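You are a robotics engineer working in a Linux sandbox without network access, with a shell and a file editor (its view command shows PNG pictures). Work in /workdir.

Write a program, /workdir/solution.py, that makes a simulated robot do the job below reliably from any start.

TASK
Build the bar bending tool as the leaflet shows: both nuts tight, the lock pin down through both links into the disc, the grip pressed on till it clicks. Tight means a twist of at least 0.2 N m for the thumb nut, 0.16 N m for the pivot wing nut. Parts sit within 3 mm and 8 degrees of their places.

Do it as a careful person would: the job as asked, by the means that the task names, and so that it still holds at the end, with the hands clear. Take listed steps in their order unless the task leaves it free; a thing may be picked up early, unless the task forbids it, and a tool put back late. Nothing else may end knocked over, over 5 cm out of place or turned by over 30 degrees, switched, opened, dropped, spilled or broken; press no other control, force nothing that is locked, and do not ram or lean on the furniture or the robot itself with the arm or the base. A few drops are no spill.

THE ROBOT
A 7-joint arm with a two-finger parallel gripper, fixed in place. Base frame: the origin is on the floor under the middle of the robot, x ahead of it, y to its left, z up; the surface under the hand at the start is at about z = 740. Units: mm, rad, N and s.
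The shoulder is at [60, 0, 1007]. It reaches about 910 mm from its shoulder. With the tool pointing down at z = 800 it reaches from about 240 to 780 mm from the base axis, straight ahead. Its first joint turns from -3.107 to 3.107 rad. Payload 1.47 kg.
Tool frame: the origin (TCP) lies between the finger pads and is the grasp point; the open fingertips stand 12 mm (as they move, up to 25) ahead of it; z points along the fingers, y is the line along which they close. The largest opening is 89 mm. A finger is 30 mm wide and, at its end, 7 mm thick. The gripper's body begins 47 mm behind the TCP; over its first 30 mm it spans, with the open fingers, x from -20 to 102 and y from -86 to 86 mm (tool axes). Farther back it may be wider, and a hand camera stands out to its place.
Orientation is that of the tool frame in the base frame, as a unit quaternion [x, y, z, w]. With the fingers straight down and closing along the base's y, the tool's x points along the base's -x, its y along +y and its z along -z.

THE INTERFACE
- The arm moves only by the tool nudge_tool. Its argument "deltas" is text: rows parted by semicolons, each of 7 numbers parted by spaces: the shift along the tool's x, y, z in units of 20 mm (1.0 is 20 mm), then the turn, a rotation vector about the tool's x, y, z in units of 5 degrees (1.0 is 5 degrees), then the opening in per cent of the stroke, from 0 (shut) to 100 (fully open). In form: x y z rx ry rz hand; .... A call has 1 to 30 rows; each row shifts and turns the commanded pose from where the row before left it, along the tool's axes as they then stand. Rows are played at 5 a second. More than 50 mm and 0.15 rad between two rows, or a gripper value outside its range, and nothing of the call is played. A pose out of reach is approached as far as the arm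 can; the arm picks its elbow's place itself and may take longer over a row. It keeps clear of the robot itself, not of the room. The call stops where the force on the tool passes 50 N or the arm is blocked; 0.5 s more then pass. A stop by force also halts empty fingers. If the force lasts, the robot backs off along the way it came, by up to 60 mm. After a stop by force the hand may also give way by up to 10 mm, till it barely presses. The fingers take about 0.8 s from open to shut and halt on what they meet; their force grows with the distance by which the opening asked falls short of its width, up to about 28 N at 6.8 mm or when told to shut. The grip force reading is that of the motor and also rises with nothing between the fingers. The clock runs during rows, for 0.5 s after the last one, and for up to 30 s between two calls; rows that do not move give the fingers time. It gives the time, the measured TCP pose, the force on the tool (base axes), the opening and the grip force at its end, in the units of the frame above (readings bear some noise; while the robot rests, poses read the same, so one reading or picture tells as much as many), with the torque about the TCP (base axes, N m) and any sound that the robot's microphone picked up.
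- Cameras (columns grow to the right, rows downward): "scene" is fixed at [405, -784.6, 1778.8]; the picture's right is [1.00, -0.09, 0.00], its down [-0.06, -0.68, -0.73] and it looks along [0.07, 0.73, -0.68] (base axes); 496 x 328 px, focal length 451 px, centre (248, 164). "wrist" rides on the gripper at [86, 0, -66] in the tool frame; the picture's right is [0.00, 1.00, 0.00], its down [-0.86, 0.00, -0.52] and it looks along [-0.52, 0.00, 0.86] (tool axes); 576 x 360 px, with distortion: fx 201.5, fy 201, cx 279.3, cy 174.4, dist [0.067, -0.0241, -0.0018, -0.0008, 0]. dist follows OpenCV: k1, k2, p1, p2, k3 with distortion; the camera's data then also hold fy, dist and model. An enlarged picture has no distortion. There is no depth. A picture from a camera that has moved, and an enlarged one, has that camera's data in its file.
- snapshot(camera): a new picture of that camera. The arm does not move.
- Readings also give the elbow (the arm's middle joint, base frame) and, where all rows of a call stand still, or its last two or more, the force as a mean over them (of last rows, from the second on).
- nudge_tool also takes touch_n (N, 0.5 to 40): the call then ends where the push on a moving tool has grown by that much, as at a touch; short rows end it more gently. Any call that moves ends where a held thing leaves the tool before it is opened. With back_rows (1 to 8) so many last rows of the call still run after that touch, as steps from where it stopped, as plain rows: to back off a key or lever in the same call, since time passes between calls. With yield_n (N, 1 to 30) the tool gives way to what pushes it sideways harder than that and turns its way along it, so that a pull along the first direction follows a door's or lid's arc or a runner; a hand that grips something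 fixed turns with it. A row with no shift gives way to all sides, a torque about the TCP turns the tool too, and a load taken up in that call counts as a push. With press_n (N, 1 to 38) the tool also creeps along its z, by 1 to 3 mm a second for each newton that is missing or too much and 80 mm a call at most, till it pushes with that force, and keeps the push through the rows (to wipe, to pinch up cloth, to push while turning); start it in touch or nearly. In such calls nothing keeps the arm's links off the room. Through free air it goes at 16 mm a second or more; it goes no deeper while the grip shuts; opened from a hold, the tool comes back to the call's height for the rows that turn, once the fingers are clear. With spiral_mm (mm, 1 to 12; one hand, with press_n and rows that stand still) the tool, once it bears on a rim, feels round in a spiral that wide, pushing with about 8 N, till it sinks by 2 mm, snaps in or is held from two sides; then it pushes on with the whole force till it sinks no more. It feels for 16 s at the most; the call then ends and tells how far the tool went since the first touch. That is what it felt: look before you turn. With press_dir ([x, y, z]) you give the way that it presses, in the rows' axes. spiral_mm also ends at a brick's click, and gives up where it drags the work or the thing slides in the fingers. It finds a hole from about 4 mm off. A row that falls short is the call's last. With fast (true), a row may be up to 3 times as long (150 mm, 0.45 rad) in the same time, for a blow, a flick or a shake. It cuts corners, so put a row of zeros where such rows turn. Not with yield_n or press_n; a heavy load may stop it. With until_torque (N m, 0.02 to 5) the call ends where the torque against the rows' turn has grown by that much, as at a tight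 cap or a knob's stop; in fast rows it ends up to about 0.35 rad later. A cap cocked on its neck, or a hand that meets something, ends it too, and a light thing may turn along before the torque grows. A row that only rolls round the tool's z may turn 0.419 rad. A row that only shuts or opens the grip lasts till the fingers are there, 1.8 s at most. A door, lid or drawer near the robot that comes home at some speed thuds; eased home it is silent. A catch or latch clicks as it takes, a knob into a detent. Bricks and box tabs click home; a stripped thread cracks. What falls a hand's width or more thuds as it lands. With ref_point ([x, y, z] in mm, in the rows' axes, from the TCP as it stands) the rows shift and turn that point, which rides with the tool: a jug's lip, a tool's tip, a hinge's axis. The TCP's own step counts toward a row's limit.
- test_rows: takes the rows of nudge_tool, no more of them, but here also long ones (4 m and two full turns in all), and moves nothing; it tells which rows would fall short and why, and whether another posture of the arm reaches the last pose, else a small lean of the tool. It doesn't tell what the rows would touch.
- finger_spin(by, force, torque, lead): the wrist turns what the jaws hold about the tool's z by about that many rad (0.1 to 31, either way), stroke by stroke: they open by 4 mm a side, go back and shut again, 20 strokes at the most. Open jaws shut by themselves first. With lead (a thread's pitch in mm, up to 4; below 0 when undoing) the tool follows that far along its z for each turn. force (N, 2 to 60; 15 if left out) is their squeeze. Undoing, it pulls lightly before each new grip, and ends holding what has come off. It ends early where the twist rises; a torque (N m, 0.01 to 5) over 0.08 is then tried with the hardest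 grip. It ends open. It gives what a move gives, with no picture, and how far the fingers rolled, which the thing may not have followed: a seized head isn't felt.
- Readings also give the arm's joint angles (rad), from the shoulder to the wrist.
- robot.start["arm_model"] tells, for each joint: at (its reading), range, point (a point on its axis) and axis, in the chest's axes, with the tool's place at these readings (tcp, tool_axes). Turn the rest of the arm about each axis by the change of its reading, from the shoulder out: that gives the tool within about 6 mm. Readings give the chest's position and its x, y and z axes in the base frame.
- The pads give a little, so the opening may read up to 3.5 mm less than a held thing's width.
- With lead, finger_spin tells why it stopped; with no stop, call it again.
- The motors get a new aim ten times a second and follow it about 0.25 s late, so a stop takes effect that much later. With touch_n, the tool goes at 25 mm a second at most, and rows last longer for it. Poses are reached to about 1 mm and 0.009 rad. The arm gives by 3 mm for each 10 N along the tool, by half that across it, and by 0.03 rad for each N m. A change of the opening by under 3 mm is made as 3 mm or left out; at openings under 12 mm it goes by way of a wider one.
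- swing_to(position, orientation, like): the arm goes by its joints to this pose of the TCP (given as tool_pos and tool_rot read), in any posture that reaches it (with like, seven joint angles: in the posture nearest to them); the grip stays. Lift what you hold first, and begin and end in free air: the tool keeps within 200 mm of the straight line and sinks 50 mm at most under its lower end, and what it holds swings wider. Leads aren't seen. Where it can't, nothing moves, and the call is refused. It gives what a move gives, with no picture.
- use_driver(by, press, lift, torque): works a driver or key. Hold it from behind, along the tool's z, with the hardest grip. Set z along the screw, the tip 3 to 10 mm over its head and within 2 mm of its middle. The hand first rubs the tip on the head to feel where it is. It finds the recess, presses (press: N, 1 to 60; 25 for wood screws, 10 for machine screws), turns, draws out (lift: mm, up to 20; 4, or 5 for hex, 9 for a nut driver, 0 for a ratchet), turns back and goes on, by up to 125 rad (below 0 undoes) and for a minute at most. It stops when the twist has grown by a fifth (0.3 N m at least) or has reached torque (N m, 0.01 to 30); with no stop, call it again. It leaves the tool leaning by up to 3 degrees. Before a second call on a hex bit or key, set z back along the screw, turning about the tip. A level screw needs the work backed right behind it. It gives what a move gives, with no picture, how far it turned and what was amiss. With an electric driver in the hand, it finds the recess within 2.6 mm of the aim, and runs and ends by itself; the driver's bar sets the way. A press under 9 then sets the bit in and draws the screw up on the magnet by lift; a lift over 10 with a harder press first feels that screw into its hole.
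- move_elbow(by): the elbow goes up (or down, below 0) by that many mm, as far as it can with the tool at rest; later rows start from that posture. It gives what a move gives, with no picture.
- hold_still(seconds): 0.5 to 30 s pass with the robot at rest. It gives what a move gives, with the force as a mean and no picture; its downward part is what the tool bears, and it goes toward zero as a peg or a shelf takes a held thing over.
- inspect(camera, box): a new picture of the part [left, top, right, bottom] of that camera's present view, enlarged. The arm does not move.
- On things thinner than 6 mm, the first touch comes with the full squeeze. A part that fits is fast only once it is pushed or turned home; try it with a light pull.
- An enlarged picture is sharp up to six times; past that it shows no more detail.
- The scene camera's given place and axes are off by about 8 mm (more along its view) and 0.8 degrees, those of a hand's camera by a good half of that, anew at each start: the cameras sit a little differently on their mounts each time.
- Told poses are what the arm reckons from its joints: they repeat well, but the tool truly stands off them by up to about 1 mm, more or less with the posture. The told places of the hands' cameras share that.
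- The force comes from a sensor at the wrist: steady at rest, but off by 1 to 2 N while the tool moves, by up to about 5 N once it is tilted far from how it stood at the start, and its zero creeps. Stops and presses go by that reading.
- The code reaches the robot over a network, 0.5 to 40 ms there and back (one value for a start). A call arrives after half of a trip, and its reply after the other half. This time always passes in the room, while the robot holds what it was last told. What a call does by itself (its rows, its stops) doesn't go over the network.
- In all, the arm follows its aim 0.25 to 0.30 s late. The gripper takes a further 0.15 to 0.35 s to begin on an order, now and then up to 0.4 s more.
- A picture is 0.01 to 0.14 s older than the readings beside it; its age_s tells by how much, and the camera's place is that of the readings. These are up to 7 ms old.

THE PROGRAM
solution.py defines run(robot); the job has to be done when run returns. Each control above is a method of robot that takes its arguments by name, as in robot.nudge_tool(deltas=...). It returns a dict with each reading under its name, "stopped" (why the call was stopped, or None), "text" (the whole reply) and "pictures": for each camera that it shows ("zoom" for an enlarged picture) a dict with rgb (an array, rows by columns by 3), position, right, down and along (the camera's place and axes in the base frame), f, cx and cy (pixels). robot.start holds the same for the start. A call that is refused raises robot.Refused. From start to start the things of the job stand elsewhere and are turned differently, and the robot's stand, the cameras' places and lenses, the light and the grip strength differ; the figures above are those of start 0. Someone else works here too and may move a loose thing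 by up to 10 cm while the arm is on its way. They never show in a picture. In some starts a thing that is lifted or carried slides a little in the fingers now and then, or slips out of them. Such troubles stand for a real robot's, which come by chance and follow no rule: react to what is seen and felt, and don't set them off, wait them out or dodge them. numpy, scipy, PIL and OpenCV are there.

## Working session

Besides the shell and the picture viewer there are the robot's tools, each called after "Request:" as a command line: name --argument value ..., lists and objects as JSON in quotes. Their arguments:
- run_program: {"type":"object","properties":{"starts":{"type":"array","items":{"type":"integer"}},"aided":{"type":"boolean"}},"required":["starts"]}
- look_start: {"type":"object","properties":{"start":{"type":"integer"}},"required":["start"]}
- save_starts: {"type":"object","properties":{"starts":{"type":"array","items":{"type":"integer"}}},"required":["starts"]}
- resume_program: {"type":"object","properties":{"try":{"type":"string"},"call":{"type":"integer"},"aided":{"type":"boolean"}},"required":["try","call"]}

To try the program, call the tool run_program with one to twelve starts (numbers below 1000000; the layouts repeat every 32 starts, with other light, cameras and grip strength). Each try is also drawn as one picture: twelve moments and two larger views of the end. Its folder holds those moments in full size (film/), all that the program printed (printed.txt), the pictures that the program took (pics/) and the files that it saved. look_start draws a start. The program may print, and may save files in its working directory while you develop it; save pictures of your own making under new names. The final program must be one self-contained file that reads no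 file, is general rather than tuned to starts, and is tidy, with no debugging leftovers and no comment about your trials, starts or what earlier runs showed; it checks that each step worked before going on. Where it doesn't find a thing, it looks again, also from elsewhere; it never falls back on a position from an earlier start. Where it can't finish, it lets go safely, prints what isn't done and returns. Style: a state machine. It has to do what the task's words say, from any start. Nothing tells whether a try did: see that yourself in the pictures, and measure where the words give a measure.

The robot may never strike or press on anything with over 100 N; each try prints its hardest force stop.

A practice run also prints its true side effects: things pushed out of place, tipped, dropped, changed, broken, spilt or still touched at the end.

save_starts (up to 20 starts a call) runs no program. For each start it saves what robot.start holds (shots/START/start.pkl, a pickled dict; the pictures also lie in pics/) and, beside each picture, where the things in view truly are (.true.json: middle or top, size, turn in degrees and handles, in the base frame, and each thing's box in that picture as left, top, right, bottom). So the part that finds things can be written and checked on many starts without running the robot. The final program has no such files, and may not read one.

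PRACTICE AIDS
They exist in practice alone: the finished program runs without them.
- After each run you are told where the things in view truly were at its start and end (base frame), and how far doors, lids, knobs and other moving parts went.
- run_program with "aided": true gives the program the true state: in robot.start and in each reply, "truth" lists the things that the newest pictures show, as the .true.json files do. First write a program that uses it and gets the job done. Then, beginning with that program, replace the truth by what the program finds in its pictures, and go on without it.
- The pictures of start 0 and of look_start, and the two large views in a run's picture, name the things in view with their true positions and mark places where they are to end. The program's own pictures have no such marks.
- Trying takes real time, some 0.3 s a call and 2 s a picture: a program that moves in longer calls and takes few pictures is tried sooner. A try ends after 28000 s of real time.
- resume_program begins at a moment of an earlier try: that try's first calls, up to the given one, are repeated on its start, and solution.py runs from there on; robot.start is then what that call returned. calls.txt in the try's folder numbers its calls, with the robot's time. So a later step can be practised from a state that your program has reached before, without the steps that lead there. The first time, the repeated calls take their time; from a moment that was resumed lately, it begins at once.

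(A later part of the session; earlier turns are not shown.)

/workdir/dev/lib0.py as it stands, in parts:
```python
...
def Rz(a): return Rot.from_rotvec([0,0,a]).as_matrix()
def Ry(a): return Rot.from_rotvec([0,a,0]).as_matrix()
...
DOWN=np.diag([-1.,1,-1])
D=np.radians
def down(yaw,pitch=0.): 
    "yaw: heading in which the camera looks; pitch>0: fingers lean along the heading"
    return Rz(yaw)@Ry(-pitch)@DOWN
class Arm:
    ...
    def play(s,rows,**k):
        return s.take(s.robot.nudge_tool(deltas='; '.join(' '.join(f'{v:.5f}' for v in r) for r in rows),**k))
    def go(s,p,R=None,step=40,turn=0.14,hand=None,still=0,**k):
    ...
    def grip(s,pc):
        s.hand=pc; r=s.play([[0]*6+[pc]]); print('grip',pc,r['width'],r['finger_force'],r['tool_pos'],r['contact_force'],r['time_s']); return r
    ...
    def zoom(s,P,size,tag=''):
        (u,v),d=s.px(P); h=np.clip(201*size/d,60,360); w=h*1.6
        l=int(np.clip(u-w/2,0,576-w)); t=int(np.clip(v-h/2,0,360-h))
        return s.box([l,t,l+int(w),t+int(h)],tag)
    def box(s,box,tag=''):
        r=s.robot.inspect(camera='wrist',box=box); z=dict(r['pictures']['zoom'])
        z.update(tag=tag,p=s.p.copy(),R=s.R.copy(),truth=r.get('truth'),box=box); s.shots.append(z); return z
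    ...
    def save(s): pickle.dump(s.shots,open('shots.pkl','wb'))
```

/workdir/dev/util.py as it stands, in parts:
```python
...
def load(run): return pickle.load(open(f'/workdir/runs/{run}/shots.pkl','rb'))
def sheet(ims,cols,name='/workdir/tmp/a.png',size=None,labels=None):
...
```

View /workdir/tmp/a.png

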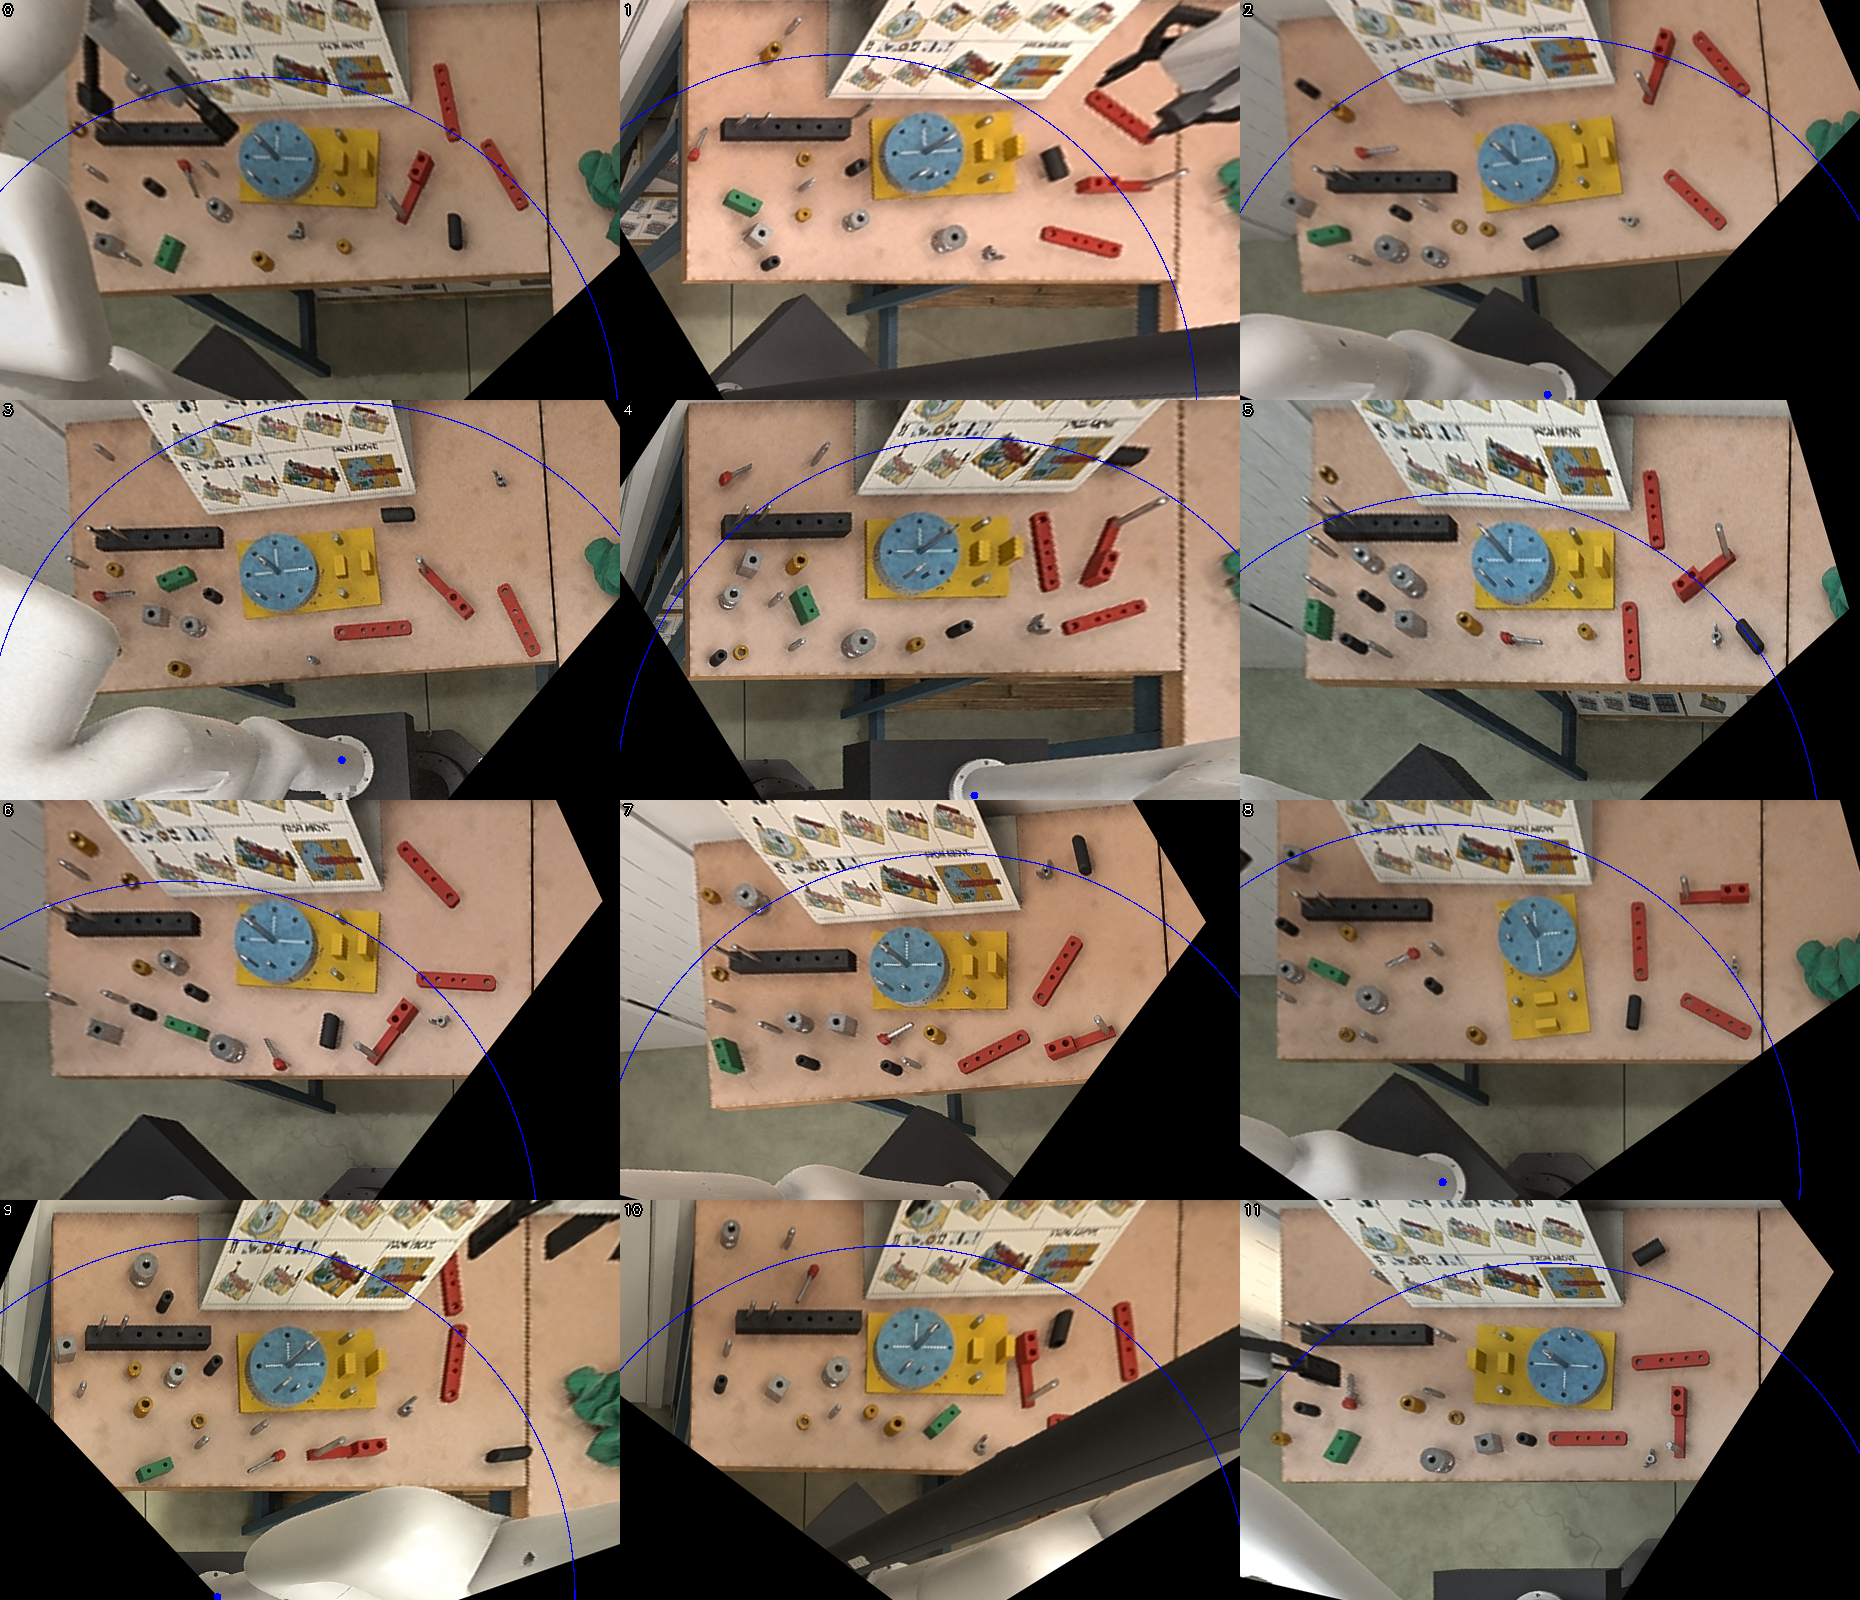

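```bash
cd /workdir; cat > dev/e3.py <<'EOF'
def run(robot):
    a=Arm(robot)
    def nat(p,rel=0,lean=0):
        az=np.arctan2(p[1],p[0]-60)
        return Rz(az)@Ry(-lean)@Rz(np.pi+rel)@DOWN
    def rel_go(p,R):
        a.go(p,R,still=2)
    B=np.array([401,356,760.])-55*np.array([np.cos(D(-50)),np.sin(D(-50)),0])
    a.go(a.p,nat(a.p,0)); print(a.r['joint angles'])
    for rel in (0,-60,-130,-60,0,60,130,60,0):
        R=nat(B,D(rel))
        a.go([B[0],B[1],930],R); print(a.r['joint angles'])
        if rel in (-130,130) or len([z for z in a.shots if z['tag']==f'base{rel}'])==0:
            for q in (np.r_[B[:2],900]-R@[70,0,0],np.r_[B[:2],875]+R@[15,0,0]):
                a.go(q,R,still=2); a.zoom(B,170,f'base{rel}'); a.zoom(B+[0,0,35],80,'post')
                X=np.array([np.cos(D(-50)),np.sin(D(-50)),0]); Y=np.cross([0,0,1],X)
                a.zoom(B+135*X,150,'plate'); a.zoom(B-20*X-50*Y+[0,0,15],70,'studs')
    # fine motion
    a.v=1
    p=a.p.copy(); R=a.R.copy()
    for k in range(4): a.go(p+[5,0,0],R)
    for k in range(3): a.go(p+[5,5,0],R,still=3)
    for k in range(3): print(a.play([[0]*6+[100]]*2)['tool_pos'])
    for k in range(6): print(a.play([[0.01,0,0,0,0,0,100]])['tool_pos'],a.r['tool_rot'])
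    a.v=0
    a.go([300,300,900],nat([300,300]))
    for pc in (60,30,10,0):
        a.grip(pc); a.box([120,90,440,290],f'f{pc}')
    r=robot.inspect(camera='scene',box=[150,70,270,190]); a.shots.append(dict(r['pictures']['zoom'],tag='scene'))
    a.go([300,300,900],down(D(180)),hand=30,still=4)
    r=robot.inspect(camera='scene',box=[150,70,270,190]); a.shots.append(dict(r['pictures']['zoom'],tag='scene'))
    a.go([300,300,900],down(D(270)),hand=30,still=4)
    r=robot.inspect(camera='scene',box=[150,70,270,190]); a.shots.append(dict(r['pictures']['zoom'],tag='scene'))
    a.grip(100)
    a.save()
EOF
cat dev/lib0.py dev/e3.py > solution.py
```

```text
(no output)
```

Request:
run_program --starts '[7]' --aided true

```text
start 7: the program ran to its end; ended at 67 s after 91 calls; force stops 0; side effects: none; picture: runs/006_start7/film.png
truly, at the start (base frame, mm): bender base middle [401.0, 356.0, 783.0], turned -50.0 degrees; anvil block middle [-13.0, 569.0, 751.0], turned 59.0 degrees; plain stop pin middle [153.0, 670.0, 771.0], turned -49.0 degrees; plain stop pin middle [179.0, 640.0, 771.0], turned -49.0 degrees; stop roller middle [85.0, 432.0, 753.0], turned 99.0 degrees; stop roller middle [189.0, 295.0, 753.0], turned -121.0 degrees; lever link middle [556.0, 172.0, 744.0], turned 9.0 degrees; lever link middle [347.0, 164.0, 744.0], turned 157.0 degrees; large former middle [260.0, 737.0, 752.0], turned -17.0 degrees; shouldered pin middle [60.0, 634.0, 760.0], turned -108.0 degrees; shouldered pin middle [224.0, 264.0, 760.0], turned -168.0 degrees; shouldered pin middle [91.0, 531.0, 760.0], turned -122.0 degrees; pressure roller middle [296.0, 273.0, 752.0], turned -12.0 degrees; lever handle middle [479.0, 39.0, 771.0],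 turned -29.0 degrees; thrust washer middle [99.0, 702.0, 744.0], turned 12.0 degrees; lock pin middle [249.0, 340.0, 747.0], turned -107.0 degrees
truly, at the end (base frame, mm): bender base middle [401.0, 356.0, 783.0], turned -50.0 degrees; anvil block middle [-13.0, 569.0, 751.0], turned 59.0 degrees; plain stop pin middle [153.0, 670.0, 771.0], turned -49.0 degrees; stop roller middle [85.0, 432.0, 753.0], turned 99.0 degrees; stop roller middle [189.0, 295.0, 753.0], turned -121.0 degrees; lever link middle [556.0, 172.0, 744.0], turned 9.0 degrees; lever link middle [347.0, 164.0, 744.0], turned 157.0 degrees; shouldered pin middle [60.0, 634.0, 760.0], turned -108.0 degrees; shouldered pin middle [224.0, 264.0, 760.0], turned -168.0 degrees; shouldered pin middle [91.0, 531.0, 760.0], turned -122.0 degrees; pressure roller middle [296.0, 273.0, 752.0], turned -12.0 degrees; lever handle middle [479.0, 39.0, 771.0], turned -29.0 degrees; thrust washer middle [99.0, 702.0, 744.0], turned 12.0 degrees; lock pin middle [249.0, 340.0, 747.0], turned -107.0 degrees; small former middle [135.0, 501.0, 752.0], turned -12.0 degrees; square former middle [189.0, 430.0, 752.0], turned -149.0 degrees
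[1.442, -0.12, 0.133, 2.037, 0.017, 1.225, -0.014]
go [365.6 398.1 930. ] err [1.15 0.27 1.4 ] [-0.1  -0.31  0.23] F [0.2, -0.3, 0.3] w 88.8 0.0 t 5.4 
[1.155, 0.147, -0.251, 1.976, 0.037, 1.023, -0.031]
go [323.  342.6 900. ] err [-1.52  0.09  0.  ] [ 0.15  0.2  -0.28] F [0.1, 0.0, 0.2] w 88.8 0.2 t 6.7 
[1.199, 0.147, -0.3, 1.981, 0.054, 1.019, 1.005]
[1.326, 0.154, -0.428, 1.981, 0.073, 1.019, 2.218]
[1.213, 0.152, -0.311, 1.976, 0.052, 1.025, 1.004]
[1.119, 0.147, -0.209, 1.979, 0.03, 1.019, -0.019]
[1.119, 0.147, -0.215, 1.979, 0.04, 1.021, -1.082]
[0.955, 0.138, -0.042, 1.984, 0.009, 1.014, -2.283]
[1.059, 0.14, -0.15, 1.981, 0.023, 1.019, -1.061]
[1.094, 0.145, -0.185, 1.979, 0.028, 1.021, -0.017]
go [370.5 398.  929.5] err [ 0.2  0.5 -0.2] [-0.    0.    0.15] F [0.1, 0.2, 0.2] w 88.8 0.1 t 39.1 
go [370.5 398.  929.5] err [ 0.1 -0.9 -0.2] [-0.    0.    0.15] F [0.1, 0.1, 0.3] w 88.8 0.1 t 39.8 
go [370.5 398.  929.5] err [ 0.   0.2 -0.5] [-0.    0.    0.15] F [0.1, 0.0, 0.3] w 88.8 0.0 t 40.6 
go [370.5 398.  929.5] err [-0.1  0.2  0.8] [ 0.05 -0.1  -0.26] F [0.0, 0.2, 0.1] w 88.8 0.0 t 41.3 
go [370.5 403.  929.5] err [ 0.1 -0.5 -0.3] [0.05 0.15 0.15] F [0.0, 0.0, 0.1] w 88.8 0.1 t 42.6 
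go [370.5 403.  929.5] err [ 0.   0.6 -0.4] [0.   0.26 0.15] F [0.0, 0.1, 0.1] w 88.8 0.0 t 43.9 
go [370.5 403.  929.5] err [-0.4 -0.2  0.1] [ 0.05 -0.36 -0.36] F [0.1, 0.1, 0.1] w 88.8 0.1 t 45.3 
[370.2, 402.8, 929.7]
[370.1, 402.8, 929.7]
[370.1, 402.8, 929.7]
[370.1, 402.8, 929.7] [0.899, 0.438, 0.003, 0.002]
[370.1, 402.8, 929.7] [0.899, 0.438, 0.003, 0.002]
[370.1, 402.8, 929.7] [0.899, 0.438, 0.003, 0.002]
[370.1, 402.8, 929.7] [0.899, 0.438, 0.003, 0.002]
[370.9, 403.6, 930.2] [0.899, 0.438, 0.003, 0.002]
[370.8, 403.6, 930.1] [0.899, 0.438, 0.003, 0.002]
grip 60 52.8 0.1 [300.0, 300.0, 899.5] [0.1, 0.2, 0.2] 55.2
grip 30 26.8 0.0 [300.0, 300.0, 899.6] [0.2, 0.0, 0.2] 56.6
grip 10 8.0 0.0 [300.0, 300.0, 899.6] [0.3, 0.2, 0.1] 58.0
grip 0 0.0 22.5 [300.0, 300.0, 899.6] [0.1, 0.2, 0.2] 59.1
grip 100 88.8 0.0 [300.1, 301.0, 900.9] [0.0, 0.1, 0.2] 67.2
```

```bash
cd /workdir; cat > dev/e4.py <<'EOF'
def run(robot):
    a=Arm(robot); L=[]
    def step(tag,*rows,**k):
        rr=[[v[0]/20,v[1]/20,v[2]/20,v[3]/5,v[4]/5,v[5]/5,100] for v in rows]
        r=a.play(rr,**k); L.append((tag,rows,r['tool_pos'],r['tool_rot'],r['joint angles'],r['contact_force']))
    for ax in range(3):
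        for k in range(25): step(f't{ax}',np.eye(6)[ax]*.2)
    for k in range(20): step('rz',np.eye(6)[5]*.1)
    for k in range(20): step('rx',np.eye(6)[3]*.1)
    for k in range(16): step('back',np.eye(6)[0]*5*(-1)**k)
    for k in range(10): step('loop',np.eye(6)[2]*3,np.eye(6)[2]*-3)
    for k in range(12): step('down',*[np.eye(6)[2]*1.]*3)
    for k in range(12): step('touch',*[np.eye(6)[2]*1.]*3,touch_n=5)
    for k in range(12): step('touchx',np.eye(6)[0]*.2,touch_n=5)
    for k in range(12): step('yieldx',np.eye(6)[0]*.2,yield_n=20)
    pickle.dump((robot.start['tool_pos'],L),open('log.pkl','wb'))
EOF
cat dev/lib0.py dev/e4.py > solution.py;  python3 -c "
import sys; sys.path.insert(0,'dev')
from util import *
S=load('006_start7')
T=S[4:8]+S[-7:]
sheet([z['rgb'] for z in T],4,size=(480,300),labels=[z['tag'] for z in T])
"
```

```text
(no output)
```

Request:
run_program --starts '[7]' --aided true

```text
start 7: the program ran to its end; ended at 149 s after 189 calls; force stops 0; side effects: none; picture: runs/007_start7/film.png
truly, at the start (base frame, mm): bender base middle [401.0, 356.0, 783.0], turned -50.0 degrees; anvil block middle [-13.0, 569.0, 751.0], turned 59.0 degrees; plain stop pin middle [153.0, 670.0, 771.0], turned -49.0 degrees; plain stop pin middle [179.0, 640.0, 771.0], turned -49.0 degrees; stop roller middle [85.0, 432.0, 753.0], turned 99.0 degrees; stop roller middle [189.0, 295.0, 753.0], turned -121.0 degrees; lever link middle [556.0, 172.0, 744.0], turned 9.0 degrees; lever link middle [347.0, 164.0, 744.0], turned 157.0 degrees; large former middle [260.0, 737.0, 752.0], turned -17.0 degrees; shouldered pin middle [60.0, 634.0, 760.0], turned -108.0 degrees; shouldered pin middle [224.0, 264.0, 760.0], turned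 -168.0 degrees; shouldered pin middle [91.0, 531.0, 760.0], turned -122.0 degrees; pressure roller middle [296.0, 273.0, 752.0], turned -12.0 degrees; lever handle middle [479.0, 39.0, 771.0], turned -29.0 degrees; thrust washer middle [99.0, 702.0, 744.0], turned 12.0 degrees; lock pin middle [249.0, 340.0, 747.0], turned -107.0 degrees
truly, at the end (base frame, mm): bender base middle [401.0, 356.0, 783.0], turned -50.0 degrees; anvil block middle [-13.0, 569.0, 751.0], turned 59.0 degrees; plain stop pin middle [153.0, 670.0, 771.0], turned -49.0 degrees; plain stop pin middle [179.0, 640.0, 771.0], turned -49.0 degrees; stop roller middle [85.0, 432.0, 753.0], turned 99.0 degrees; stop roller middle [189.0, 295.0, 753.0], turned -121.0 degrees; lever link middle [556.0, 172.0, 744.0], turned 9.0 degrees; lever link middle [347.0, 164.0, 744.0], turned 157.0 degrees; large former middle [260.0, 737.0, 752.0], turned -17.0 degrees; shouldered pin middle [60.0, 634.0, 760.0], turned -108.0 degrees; shouldered pin middle [224.0, 264.0, 760.0], turned -168.0 degrees; shouldered pin middle [91.0, 531.0, 760.0], turned -122.0 degrees; pressure roller middle [296.0, 273.0, 752.0], turned -12.0 degrees; lever handle middle [479.0, 39.0, 771.0], turned -29.0 degrees; thrust washer middle [99.0, 702.0, 744.0], turned 12.0 degrees; lock pin middle [249.0, 340.0, 747.0], turned -107.0 degrees
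```

View /workdir/tmp/a.png

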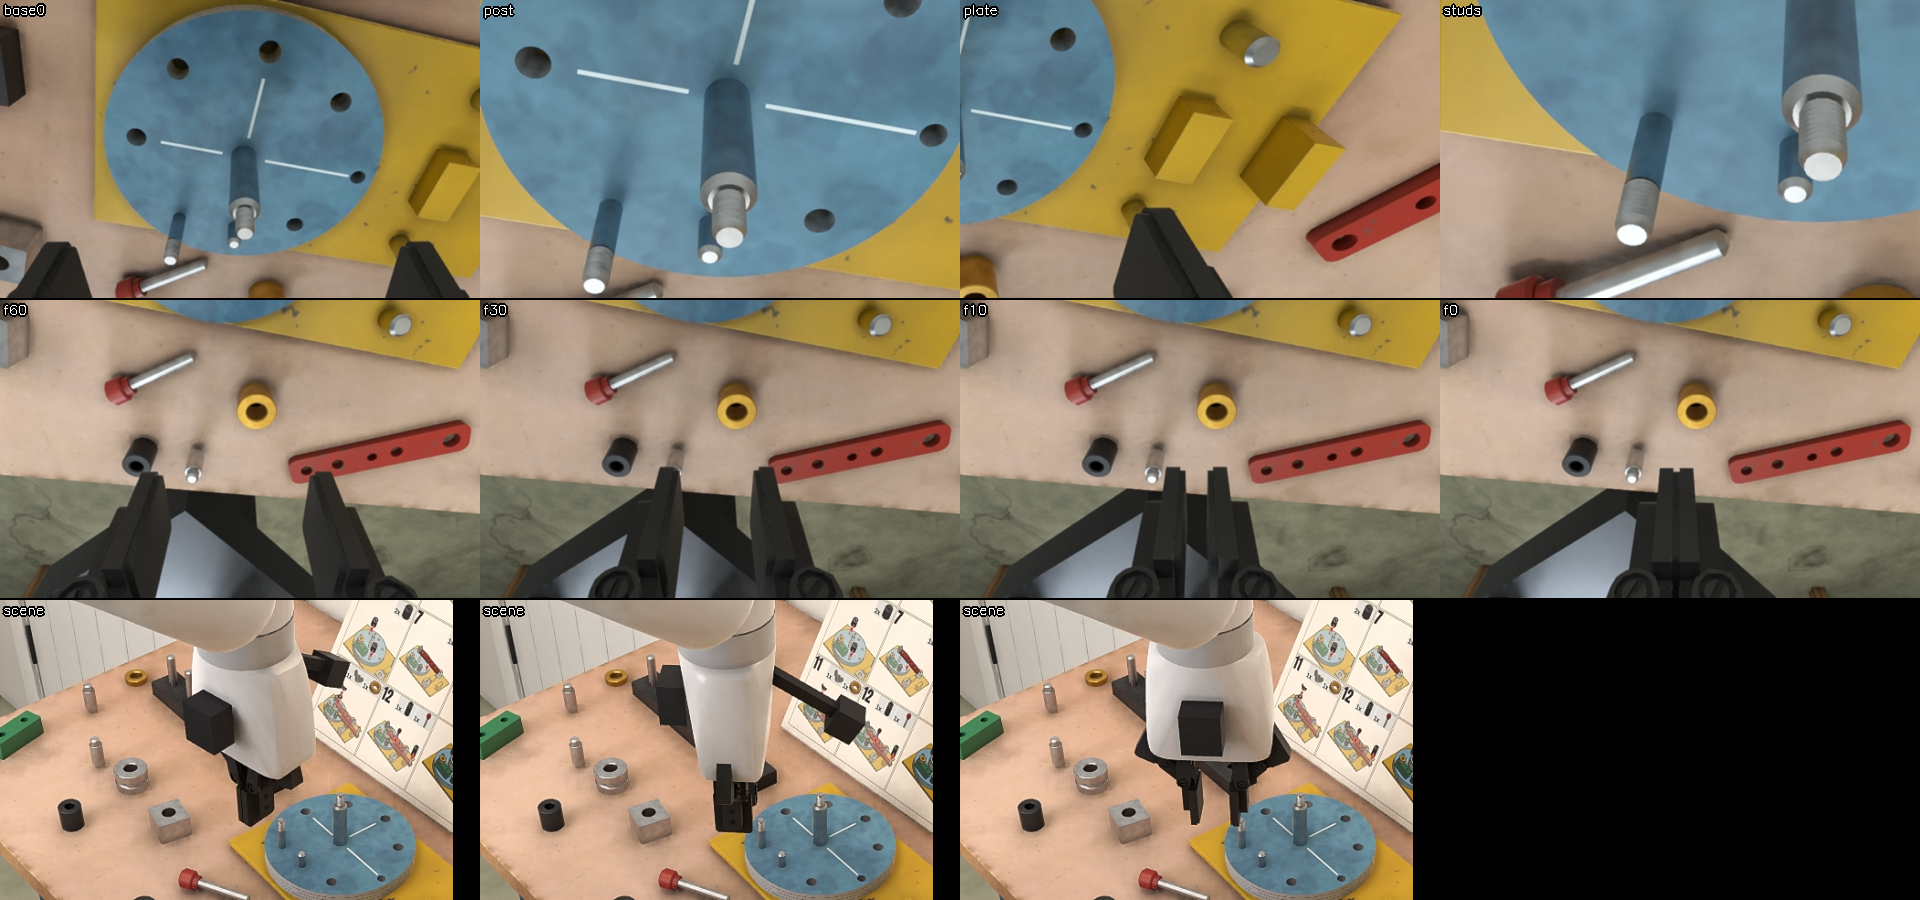

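```bash
cd /workdir; python3 -c "
import pickle,numpy as np
from scipy.spatial.transform import Rotation as Rot
p0,L=pickle.load(open('runs/007_start7/log.pkl','rb'))
p=np.array(p0); R=np.diag([-1.,1,-1]); R0=R.copy(); last=None
for tag,rows,tp,tr,q,F in L:
    for v in rows:
        p=p+R@v[:3]; R=R@Rot.from_rotvec(np.radians(v[3:])).as_matrix()
    key=(np.array(tp),np.array(tr))
    if last is None or abs(key[0]-last[0]).max()>.15 or abs(key[1]-last[1]).max()>0.0015:
        print(tag,np.round(p-p0,1),np.round(np.degrees(Rot.from_matrix(R0.T@R).as_rotvec()),1),tp,np.round(np.degrees(Rot.from_matrix(R0.T@Rot.from_quat(tr).as_matrix()).as_rotvec()),1))
    last=key
"
```

```text
t0 [-0.2  0.   0. ] [0. 0. 0.] [54.9, 441.6, 1014.3] [0. 0. 0.]
t0 [-0.6  0.   0. ] [0. 0. 0.] [54.1, 441.6, 1014.1] [0. 0. 0.]
t0 [-1.6  0.   0. ] [0. 0. 0.] [53.1, 441.4, 1014.2] [0. 0. 0.]
t0 [-2.6  0.   0. ] [0. 0. 0.] [51.9, 441.3, 1014.3] [0. 0. 0.]
t0 [-3.6  0.   0. ] [0. 0. 0.] [51.1, 441.2, 1014.3] [0. 0. 0.]
t0 [-4.6  0.   0. ] [0. 0. 0.] [49.8, 441.1, 1014.1] [0. 0. 0.]
t1 [-5.   0.4  0. ] [0. 0. 0.] [50.0, 442.4, 1014.4] [0. 0. 0.]
t1 [-5.   1.4  0. ] [0. 0. 0.] [49.8, 443.2, 1014.2] [0. 0. 0.]
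t1 [-5.   2.4  0. ] [0. 0. 0.] [49.7, 444.3, 1014.2] [0. 0. 0.]
t1 [-5.   3.4  0. ] [0. 0. 0.] [49.7, 445.3, 1014.1] [0. 0. 0.]
t1 [-5.   4.4  0. ] [0. 0. 0.] [49.5, 446.4, 1014.1] [0. 0. 0.]
t2 [-5.   5.  -0.8] [0. 0. 0.] [49.6, 446.4, 1013.0] [0. 0. 0.]
t2 [-5.   5.  -1.8] [0. 0. 0.] [49.6, 446.3, 1012.4] [0. 0. 0.]
t2 [-5.   5.  -2.8] [0. 0. 0.] [49.6, 446.0, 1011.0] [0. 0. 0.]
t2 [-5.  5. -3.] [0. 0. 0.] [49.6, 446.0, 1011.2] [0. 0. 0.]
t2 [-5.   5.  -3.8] [0. 0. 0.] [49.6, 446.1, 1009.9] [0. 0. 0.]
t2 [-5.   5.  -4.8] [0. 0. 0.] [49.6, 446.2, 1009.0] [0. 0. 0.]
rz [-5.  5. -5.] [0.  0.  0.4] [49.6, 446.2, 1009.0] [0.  0.  0.5]
rz [-5.  5. -5.] [0.  0.  0.9] [49.6, 446.2, 1009.0] [0. 0. 1.]
rz [-5.  5. -5.] [0.  0.  1.4] [49.6, 446.2, 1009.0] [0.  0.  1.5]
rz [-5.  5. -5.] [0.  0.  1.9] [49.6, 446.2, 1009.0] [0.  0.  1.9]
rx [-5.  5. -5.] [0.4 0.  2. ] [49.5, 446.4, 1009.0] [ 0.5 -0.1  1.9]
rx [-5.  5. -5.] [0.9 0.  2. ] [49.5, 446.3, 1009.1] [ 1.  -0.1  2.1]
rx [-5.  5. -5.] [1.4 0.  2. ] [49.5, 446.4, 1008.9] [ 1.5 -0.1  1.9]
rx [-5.  5. -5.] [1.9 0.  2. ] [49.5, 446.7, 1008.8] [ 1.9 -0.1  1.9]
rx [-5.  5. -5.] [2. 0. 2.] [49.5, 446.6, 1009.1] [ 1.9 -0.1  1.9]
back [-10.    5.2  -5. ] [2. 0. 2.] [45.2, 446.3, 1009.2] [ 1.9 -0.1  2.1]
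back [-5.  5. -5.] [2. 0. 2.] [50.4, 446.6, 1009.3] [ 2.1 -0.2  1.9]
back [-10.    5.2  -5. ] [2. 0. 2.] [45.2, 446.6, 1008.9] [ 1.9 -0.1  1.9]
back [-5.  5. -5.] [2. 0. 2.] [49.9, 446.4, 1009.3] [ 1.9 -0.1  1.9]
back [-10.    5.2  -5. ] [2. 0. 2.] [44.6, 446.8, 1009.2] [ 1.9 -0.1  1.9]
back [-5.  5. -5.] [2. 0. 2.] [50.2, 446.8, 1009.1] [ 1.9 -0.1  1.8]
back [-10.    5.2  -5. ] [2. 0. 2.] [45.0, 446.6, 1009.1] [ 2.1 -0.2  1.9]
back [-5.  5. -5.] [2. 0. 2.] [50.0, 447.0, 1009.2] [ 2.1 -0.1  1.9]
back [-10.    5.2  -5. ] [2. 0. 2.] [44.9, 446.7, 1009.2] [ 1.9 -0.1  1.9]
back [-5.  5. -5.] [2. 0. 2.] [49.7, 446.8, 1009.3] [ 1.9 -0.1  1.9]
back [-10.    5.2  -5. ] [2. 0. 2.] [45.1, 446.7, 1009.1] [ 1.9 -0.1  1.9]
back [-5.  5. -5.] [2. 0. 2.] [50.1, 447.0, 1009.1] [ 1.9 -0.2  1.9]
back [-10.    5.2  -5. ] [2. 0. 2.] [44.9, 446.6, 1009.3] [ 1.9 -0.1  2.1]
back [-5.  5. -5.] [2. 0. 2.] [49.8, 446.8, 1009.2] [ 1.9 -0.1  1.9]
back [-10.    5.2  -5. ] [2. 0. 2.] [44.4, 446.4, 1009.3] [ 1.9 -0.1  1.9]
back [-5.  5. -5.] [2. 0. 2.] [50.0, 446.6, 1009.3] [ 1.9 -0.1  1.9]
loop [-5.  5. -5.] [2. 0. 2.] [50.2, 446.6, 1009.0] [ 1.9 -0.1  1.9]
loop [-5.  5. -5.] [2. 0. 2.] [50.2, 446.4, 1008.9] [ 1.9 -0.1  1.9]
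loop [-5.  5. -5.] [2. 0. 2.] [50.2, 446.1, 1009.3] [ 1.9 -0.1  1.9]
loop [-5.  5. -5.] [2. 0. 2.] [50.2, 446.1, 1009.2] [ 1.9 -0.1  1.9]
loop [-5.  5. -5.] [2. 0. 2.] [50.2, 446.2, 1008.8] [ 1.9 -0.1  1.9]
loop [-5.  5. -5.] [2. 0. 2.] [50.2, 446.2, 1009.8] [ 1.9 -0.1  1.9]
loop [-5.  5. -5.] [2. 0. 2.] [50.2, 446.2, 1009.2] [ 1.9 -0.1  1.9]
loop [-5.  5. -5.] [2. 0. 2.] [50.2, 446.3, 1009.0] [ 1.9 -0.1  1.9]
down [-5.   4.9 -8. ] [2. 0. 2.] [50.4, 446.8, 1006.6] [ 1.9 -0.1  1.9]
down [ -5.    4.8 -11. ] [2. 0. 2.] [50.1, 446.6, 1002.9] [ 1.9 -0.1  1.9]
down [ -5.    4.7 -14. ] [2. 0. 2.] [50.2, 446.3, 1000.3] [ 1.9 -0.2  1.9]
down [ -5.    4.6 -17. ] [2. 0. 2.] [50.4, 446.8, 997.7] [ 1.9 -0.1  1.9]
down [ -5.    4.5 -20. ] [2. 0. 2.] [50.1, 446.2, 994.3] [ 1.9 -0.1  1.9]
down [ -5.    4.4 -23. ] [2. 0. 2.] [50.2, 446.1, 990.8] [ 1.9 -0.1  1.9]
down [ -5.    4.3 -26. ] [2. 0. 2.] [50.0, 446.2, 987.7] [ 1.9 -0.1  1.9]
down [ -5.    4.2 -29. ] [2. 0. 2.] [50.1, 445.8, 985.1] [ 1.9 -0.2  2.1]
down [ -5.    4.1 -32. ] [2. 0. 2.] [50.3, 445.8, 981.4] [ 1.9 -0.1  1.9]
down [ -5.   4. -35.] [2. 0. 2.] [50.1, 446.0, 979.8] [ 1.9 -0.1  1.9]
down [ -5.    3.8 -38. ] [2. 0. 2.] [50.2, 445.5, 976.0] [ 2.1 -0.1  1.9]
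down [ -5.    3.7 -41. ] [2. 0. 2.] [50.0, 445.6, 972.8] [ 2.1 -0.1  1.9]
touch [ -5.    3.6 -44. ] [2. 0. 2.] [50.3, 445.9, 970.5] [ 2.1 -0.1  1.9]
touch [ -5.1   3.5 -47. ] [2. 0. 2.] [50.3, 445.4, 966.8] [ 1.9 -0.1  1.9]
touch [ -5.1   3.4 -50. ] [2. 0. 2.] [50.1, 445.2, 963.7] [ 2.1 -0.1  1.9]
touch [ -5.1   3.3 -53. ] [2. 0. 2.] [50.1, 445.5, 961.8] [ 2.1 -0.1  1.9]
touch [ -5.1   3.2 -56. ] [2. 0. 2.] [50.5, 444.5, 958.3] [ 2.1 -0.1  1.9]
touch [ -5.1   3.1 -59. ] [2. 0. 2.] [50.2, 444.8, 954.8] [ 2.1 -0.1  1.9]
touch [ -5.1   3.  -62. ] [2. 0. 2.] [50.3, 444.8, 952.5] [ 2.1 -0.1  1.9]
touch [ -5.1   2.9 -65. ] [2. 0. 2.] [49.4, 444.7, 949.1] [ 2.1 -0.1  1.9]
touch [ -5.1   2.8 -68. ] [2. 0. 2.] [49.5, 444.7, 946.0] [ 2.1 -0.1  1.9]
touch [ -5.1   2.7 -71. ] [2. 0. 2.] [49.6, 444.4, 943.4] [ 2.1 -0.1  1.9]
touch [ -5.1   2.6 -74. ] [2. 0. 2.] [49.6, 444.4, 940.3] [ 2.1 -0.1  1.9]
touch [ -5.1   2.5 -77. ] [2. 0. 2.] [49.7, 444.2, 937.5] [ 2.1 -0.1  1.9]
touchx [ -6.1   2.5 -77. ] [2. 0. 2.] [48.8, 443.9, 937.5] [ 1.9 -0.1  1.9]
touchx [ -7.1   2.6 -77. ] [2. 0. 2.] [47.5, 444.0, 937.5] [ 2.1 -0.2  1.9]
yieldx [ -8.1   2.6 -77. ] [2. 0. 2.] [46.5, 444.0, 937.7] [ 1.9 -0.1  1.8]
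yieldx [ -9.1   2.6 -77. ] [2. 0. 2.] [45.6, 443.8, 937.8] [ 1.9 -0.1  1.9]
yieldx [ -9.3   2.6 -77. ] [2. 0. 2.] [45.8, 443.8, 937.8] [ 2.1 -0.2  2.1]
```

```bash
cd /workdir; cat > dev/e5.py <<'EOF'
def run(robot):
    a=Arm(robot)
    def nat(p,rel=0,lean=0):
        az=np.arctan2(p[1],p[0]-60)
        return Rz(az)@Ry(-lean)@Rz(np.pi+rel)@DOWN
    T=robot.start['truth']; b=T[0]
    X=np.array([np.cos(D(b['yaw'])),np.sin(D(b['yaw'])),0]); B=np.r_[b['centre'][:2],760]-57*X
    a.go(a.p,nat(a.p,0))
    for rel in (0,-120,0,120,0):
        R=nat(B,D(rel)); a.go([B[0],B[1],900],R,still=2); a.zoom(B,170,'base')
    if abs(b['centre'][0]-401)<2:
        P={'anvil':(-13,569,751),'spin':(91,531,760),'washer':(99,702,744),'stop':(179,640,771),'small':(135,501,752),'square':(189,430,752),'roller':(85,432,753),'lock':(249,340,747),'press':(296,273,752),'link':(347,164,744),'handle':(479,39,765)}
    else:
        z=robot.start['pictures']['scene']
        def on(u,v):
            r=z['along']+((u-z['cx'])*z['right']+(v-z['cy'])*z['down'])/z['f']; return z['position']+r*(750-z['position'][2])/r[2]
        large=np.array([t['centre'] for t in T if t['name']=='large former'][0])
        off=large-on((1412-1240)*.8,206*.8); off[2]=0
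        P={'large':large,'washer':on((1462-1240)*.8,227*.8)+off,'nut':on((1475-1240)*.8,241*.8)+off,'grip':on((1500-1240)*.8,272*.8)+off,'wing':on((1571-1240)*.8,314*.8)+off}
    for k,p in P.items():
        p=np.array(p,float); r=np.hypot(p[1],p[0]-60)
        if r>690: continue
        size={'link':170,'handle':160,'lock':85,'anvil':80,'stop':90,'grip':70}.get(k,50)
        for rel,back,h in ((0,86,845),(0,-30 if r<600 else 30,840),(-110,-40,835),(0,40,840),(110,-40,835),(165,-110,835),(80,40,840)):
            R=nat(p,D(rel)); a.go(np.r_[p[:2],h+(20 if k=='handle' else 0)]-R@[back,0,0]+[0,0,25],R,still=2)
            z=a.zoom(p,size,k); z['at']=p
    a.go([B[0],B[1],1020],nat(B,0),still=2)
    for rel in (0,80,160):
        a.go([B[0],B[1],1020],nat(B,D(rel)),still=2); a.box([0,0,576,360],'wide')
    a.save()
EOF
cat dev/lib0.py dev/e5.py > solution.py
mkdir -p src; cat > src/p1_geom.py <<'EOF'
"""Builds the bar bending tool of the leaflet. Lengths are in mm, angles in rad, poses are 4 x 4 matrices."""
from dataclasses import dataclass
from enum import Enum, auto
from functools import cached_property, lru_cache
from itertools import product

import cv2
import numpy as np
from scipy.spatial.transform import Rotation

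DEG = np.pi / 180
TABLE_Z = 740.0
SHOULDER = np.array([60.0, 0.0, 1007.0])
X, Y, Z = np.eye(3)


# ---------------------------------------------------------------- poses

def shift(x, y=None, z=None):
    pose = np.eye(4)
    pose[:3, 3] = x if y is None else (x, y, z)
    return pose


def turn(rotvec):
    pose = np.eye(4)
    pose[:3, :3] = cv2.Rodrigues(np.asarray(rotvec, float))[0]
    return pose


def frame(origin, y_axis, z_axis):
    pose = shift(origin)
    pose[:3, :3] = np.column_stack([np.cross(y_axis, z_axis), y_axis, z_axis])
    return pose


def inverse(pose):
    back = np.eye(4)
    back[:3, :3] = pose[:3, :3].T
    back[:3, 3] = -pose[:3, 3] @ pose[:3, :3]
    return back


def apply(pose, points):
    return np.asarray(points, float) @ pose[:3, :3].T + pose[:3, 3]


def about(point, rotvec):
    return shift(point) @ turn(rotvec) @ shift(-np.asarray(point))


def raised(pose, height):
    return shift(0, 0, height) @ pose


def rotvec_of(pose):
    return Rotation.from_matrix(pose[:3, :3]).as_rotvec()


def norm(vectors):
    return np.linalg.norm(vectors, axis=-1)


def unit(vectors):
    return vectors / np.maximum(norm(vectors), 1e-9)[..., None]


def heading(vector):
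    return np.arctan2(vector[1], vector[0])


def level(angle):
    return np.array([np.cos(angle), np.sin(angle), 0.0])


def wrap(angle, period=2 * np.pi):
    return (angle + period / 2) % period - period / 2


# ---------------------------------------------------------------- solids

@dataclass(eq=False)
class Prism:
    """A box with rounded upright edges (a cylinder if fully rounded); without a colour it is a bore."""
    place: np.ndarray
    half: np.ndarray
    corner: float
    colour: str = None
    bevel: tuple = (0.0, 0.0)

    def ring(self, spacing):
        """Points round the cross-section, and their outward normals."""
        core = self.half[:2] - self.corner
        points, normals = [], []
        for k, signs in enumerate(((1, 1), (-1, 1), (-1, -1), (1, -1))):
            centre = np.r_[core * signs, 0.0]
            count = max(int(self.corner * np.pi / 2 / spacing + 0.37), 4 if self.corner > 2.9 else 0)
            for i in range(count):
                normals.append(level((k + (i + 0.5) / count) * np.pi / 2))
                points.append(centre + self.corner * normals[-1])
            length = 2 * core[k % 2]
            count = int(length / spacing + 0.77)
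            for i in range(count):
                normals.append(level((k + 1) * np.pi / 2))
                points.append(centre + self.corner * normals[-1] + level((k + 2) * np.pi / 2) * length * (i + 0.5) / count)
        return np.array(points), np.array(normals)

    def rims(self, spacing):
        """Rows of point, tangent and the normals of the two faces that meet there."""
        points, out = self.ring(spacing)
        along = np.cross(Z, out)
        out = out if self.colour else -out
        rows = []
        for side, bevel in zip((-1, 1), self.bevel):
            if bevel is None:
                continue
            end = np.tile(side * Z, (len(points), 1))
            rim = points + end * self.half[2]
            wall = out if self.colour else end
            slope = unit(wall + end)
            if bevel:
                rows.append(np.stack([rim - end * bevel, along, wall, slope], 1))
            rows.append(np.stack([rim - out * bevel, along, slope if bevel else wall, end], 1))
        rows = np.concatenate(rows) @ self.place[:3, :3].T
        rows[:, 0] += self.place[:3, 3]
        return rows

    def uprights(self, directions, spacing):
        """Points on the upright lines that lie farthest out in the given level directions."""
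        low, high = (side * (self.half[2] - (bevel or 0)) for side, bevel in zip((-1, 1), self.bevel))
        count = int((high - low) / spacing + 0.77)
        heights = low + (high - low) * (np.arange(count) + 0.5) / max(count, 1)
        feet = np.sign(directions) * np.r_[self.half[:2] - self.corner, 0] + self.corner * directions
        return apply(self.place, (feet[:, None] + heights[:, None] * Z).reshape(-1, 3))

    def flanks(self, eye, spacing):
        """Points on the two upright lines that bound the prism as seen from the eye."""
        eye = apply(inverse(self.place), eye)
        spread = np.arccos(min(1.0, self.corner / max(norm(eye[:2]), 1e-6)))
        sides = [level(heading(eye) + side * spread) for side in (-1, 1) if spread > 0.5]
        return self.uprights(np.reshape(sides, (-1, 3)), spacing)


def block(colour, length, width, z0, z1, x=0.0, y=0.0, corner=0.0, bevel=(0.0, 0.0), on=np.eye(4)):
    return Prism(on @ shift(x, y, (z0 + z1) / 2), np.array([length, width, z1 - z0]) / 2, corner, colour, bevel)


def rod(colour, diameter, z0, z1, x=0.0, y=0.0, bevel=(0.0, 0.0)):
    return block(colour, diameter, diameter, z0, z1, x, y, diameter / 2, bevel)


def bore(diameter, z0, z1, x=0.0, y=0.0, bevel=(0.0, 0.0)):
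    return rod(None, diameter, z0, z1, x, y, bevel)


class Shape:
    def __init__(self, *prisms, spacing=2.5):
        self.prisms = prisms
        self.solids = [prism for prism in prisms if prism.colour]
        self.spacing = spacing

    @cached_property
    def rims(self):
        return [prism.rims(self.spacing) for prism in self.prisms]

    @cached_property
    def skeleton(self):
        """Points along the edges of the solids, for clearance tests."""
        diagonals = np.array([level((k + 0.5) * np.pi / 2) for k in range(4)])
        points = []
        for prism in self.solids:
            spacing = max(3.5, prism.half.max() / 6)
            points += [prism.rims(spacing)[:, 0], prism.uprights(diagonals, spacing)]
        return np.concatenate(points)

    @cached_property
    def middle(self):
        return (self.skeleton.min(0) + self.skeleton.max(0)) / 2

    @cached_property
    def radius(self):
        return norm(self.skeleton - self.middle).max()


@dataclass(eq=False)
class Thing:
    name: str
    shape: Shape
    pose: np.ndarray

    @property
    def middle(self):
        return apply(self.pose, self.shape.middle)

    @property
    def skeleton(self):
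        return apply(self.pose, self.shape.skeleton)

    def at(self, pose):
        return Thing(self.name, self.shape, pose)


class Bodies:
    """The solids of several things, for distance and line-of-sight tests."""

    def __init__(self, things):
        solids = [(thing.pose @ prism.place, prism) for thing in things for prism in thing.shape.solids]
        places = np.reshape([place for place, _ in solids], (-1, 4, 4))
        self.axes, self.centres = places[:, :3, :3], places[:, None, :3, 3]
        self.half = np.reshape([prism.half for _, prism in solids], (-1, 1, 3))
        self.corner = np.reshape([prism.corner for _, prism in solids], (-1, 1))

    def distance(self, points):
        """Signed distance of each point from the nearest solid."""
        over = np.abs((points - self.centres) @ self.axes) - self.half
        x, y, z = over[..., 0] + self.corner, over[..., 1] + self.corner, over[..., 2]
        side = np.hypot(np.maximum(x, 0), np.maximum(y, 0)) + np.minimum(np.maximum(x, y), 0) - self.corner
        whole = np.hypot(np.maximum(side, 0), np.maximum(z, 0)) + np.minimum(np.maximum(side, z), 0)
        return whole.min(0, initial=1e3)

    def crossed(self, points, eye, grow=0.0):
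        """For each solid and point: does the line from the point to the eye pass through the solid?"""
        start, way = (points - self.centres) @ self.axes, (eye - points) @ self.axes + 1e-9
        near, far = (-self.half - grow - start) / way, (self.half + grow - start) / way
        enter, leave = np.minimum(near, far).max(-1), np.maximum(near, far).min(-1)
        radius = norm(self.half[..., :2] - self.corner[..., None]) + self.corner + grow * np.where(self.corner, 1, 1.5)
        a, b = (way[..., :2] ** 2).sum(-1), (start * way)[..., :2].sum(-1)
        square = b * b - a * ((start[..., :2] ** 2).sum(-1) - radius ** 2)
        root = np.sqrt(np.maximum(square, 0))
        enter, leave = np.maximum(enter, (-b - root) / a), np.minimum(leave, (root - b) / a)
        return (square > 0) & (np.maximum(enter, 0) < np.minimum(leave, 1))


def contour(thing, eye, others=()):
    """Points and tangents, in the thing's frame, of those of its edges that the eye sees."""
    shape, local_eye = thing.shape, apply(inverse(thing.pose), eye)
    points, tangents, owners = [], [], []
    for prism, rims in zip(shape.prisms, shape.rims):
        sight = unit(local_eye - rims[:, 0])
        facing = rims[(rims[:, 2:] * sight[:, None]).sum(-1).max(1) > 0.08]
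        flanks = prism.flanks(local_eye, shape.spacing) if prism.colour else np.zeros((0, 3))
        points += [facing[:, 0], flanks]
        tangents += [facing[:, 1], np.tile(prism.place[:3, 2], (len(flanks), 1))]
        owners += [shape.solids.index(prism) if prism.colour else -1] * (len(facing) + len(flanks))
    points, tangents = np.concatenate(points), np.concatenate(tangents)
    placed = apply(thing.pose, points)
    foreign = np.arange(len(shape.solids))[:, None] != np.array(owners)
    hidden = (Bodies([thing]).crossed(placed, eye, -0.1) & foreign).any(0)
    hidden |= Bodies(others).crossed(placed + 1.5 * unit(eye - placed), eye, 0.3).any(0)
    return points[~hidden], tangents[~hidden]


EOF
```

```text
(no output)
```

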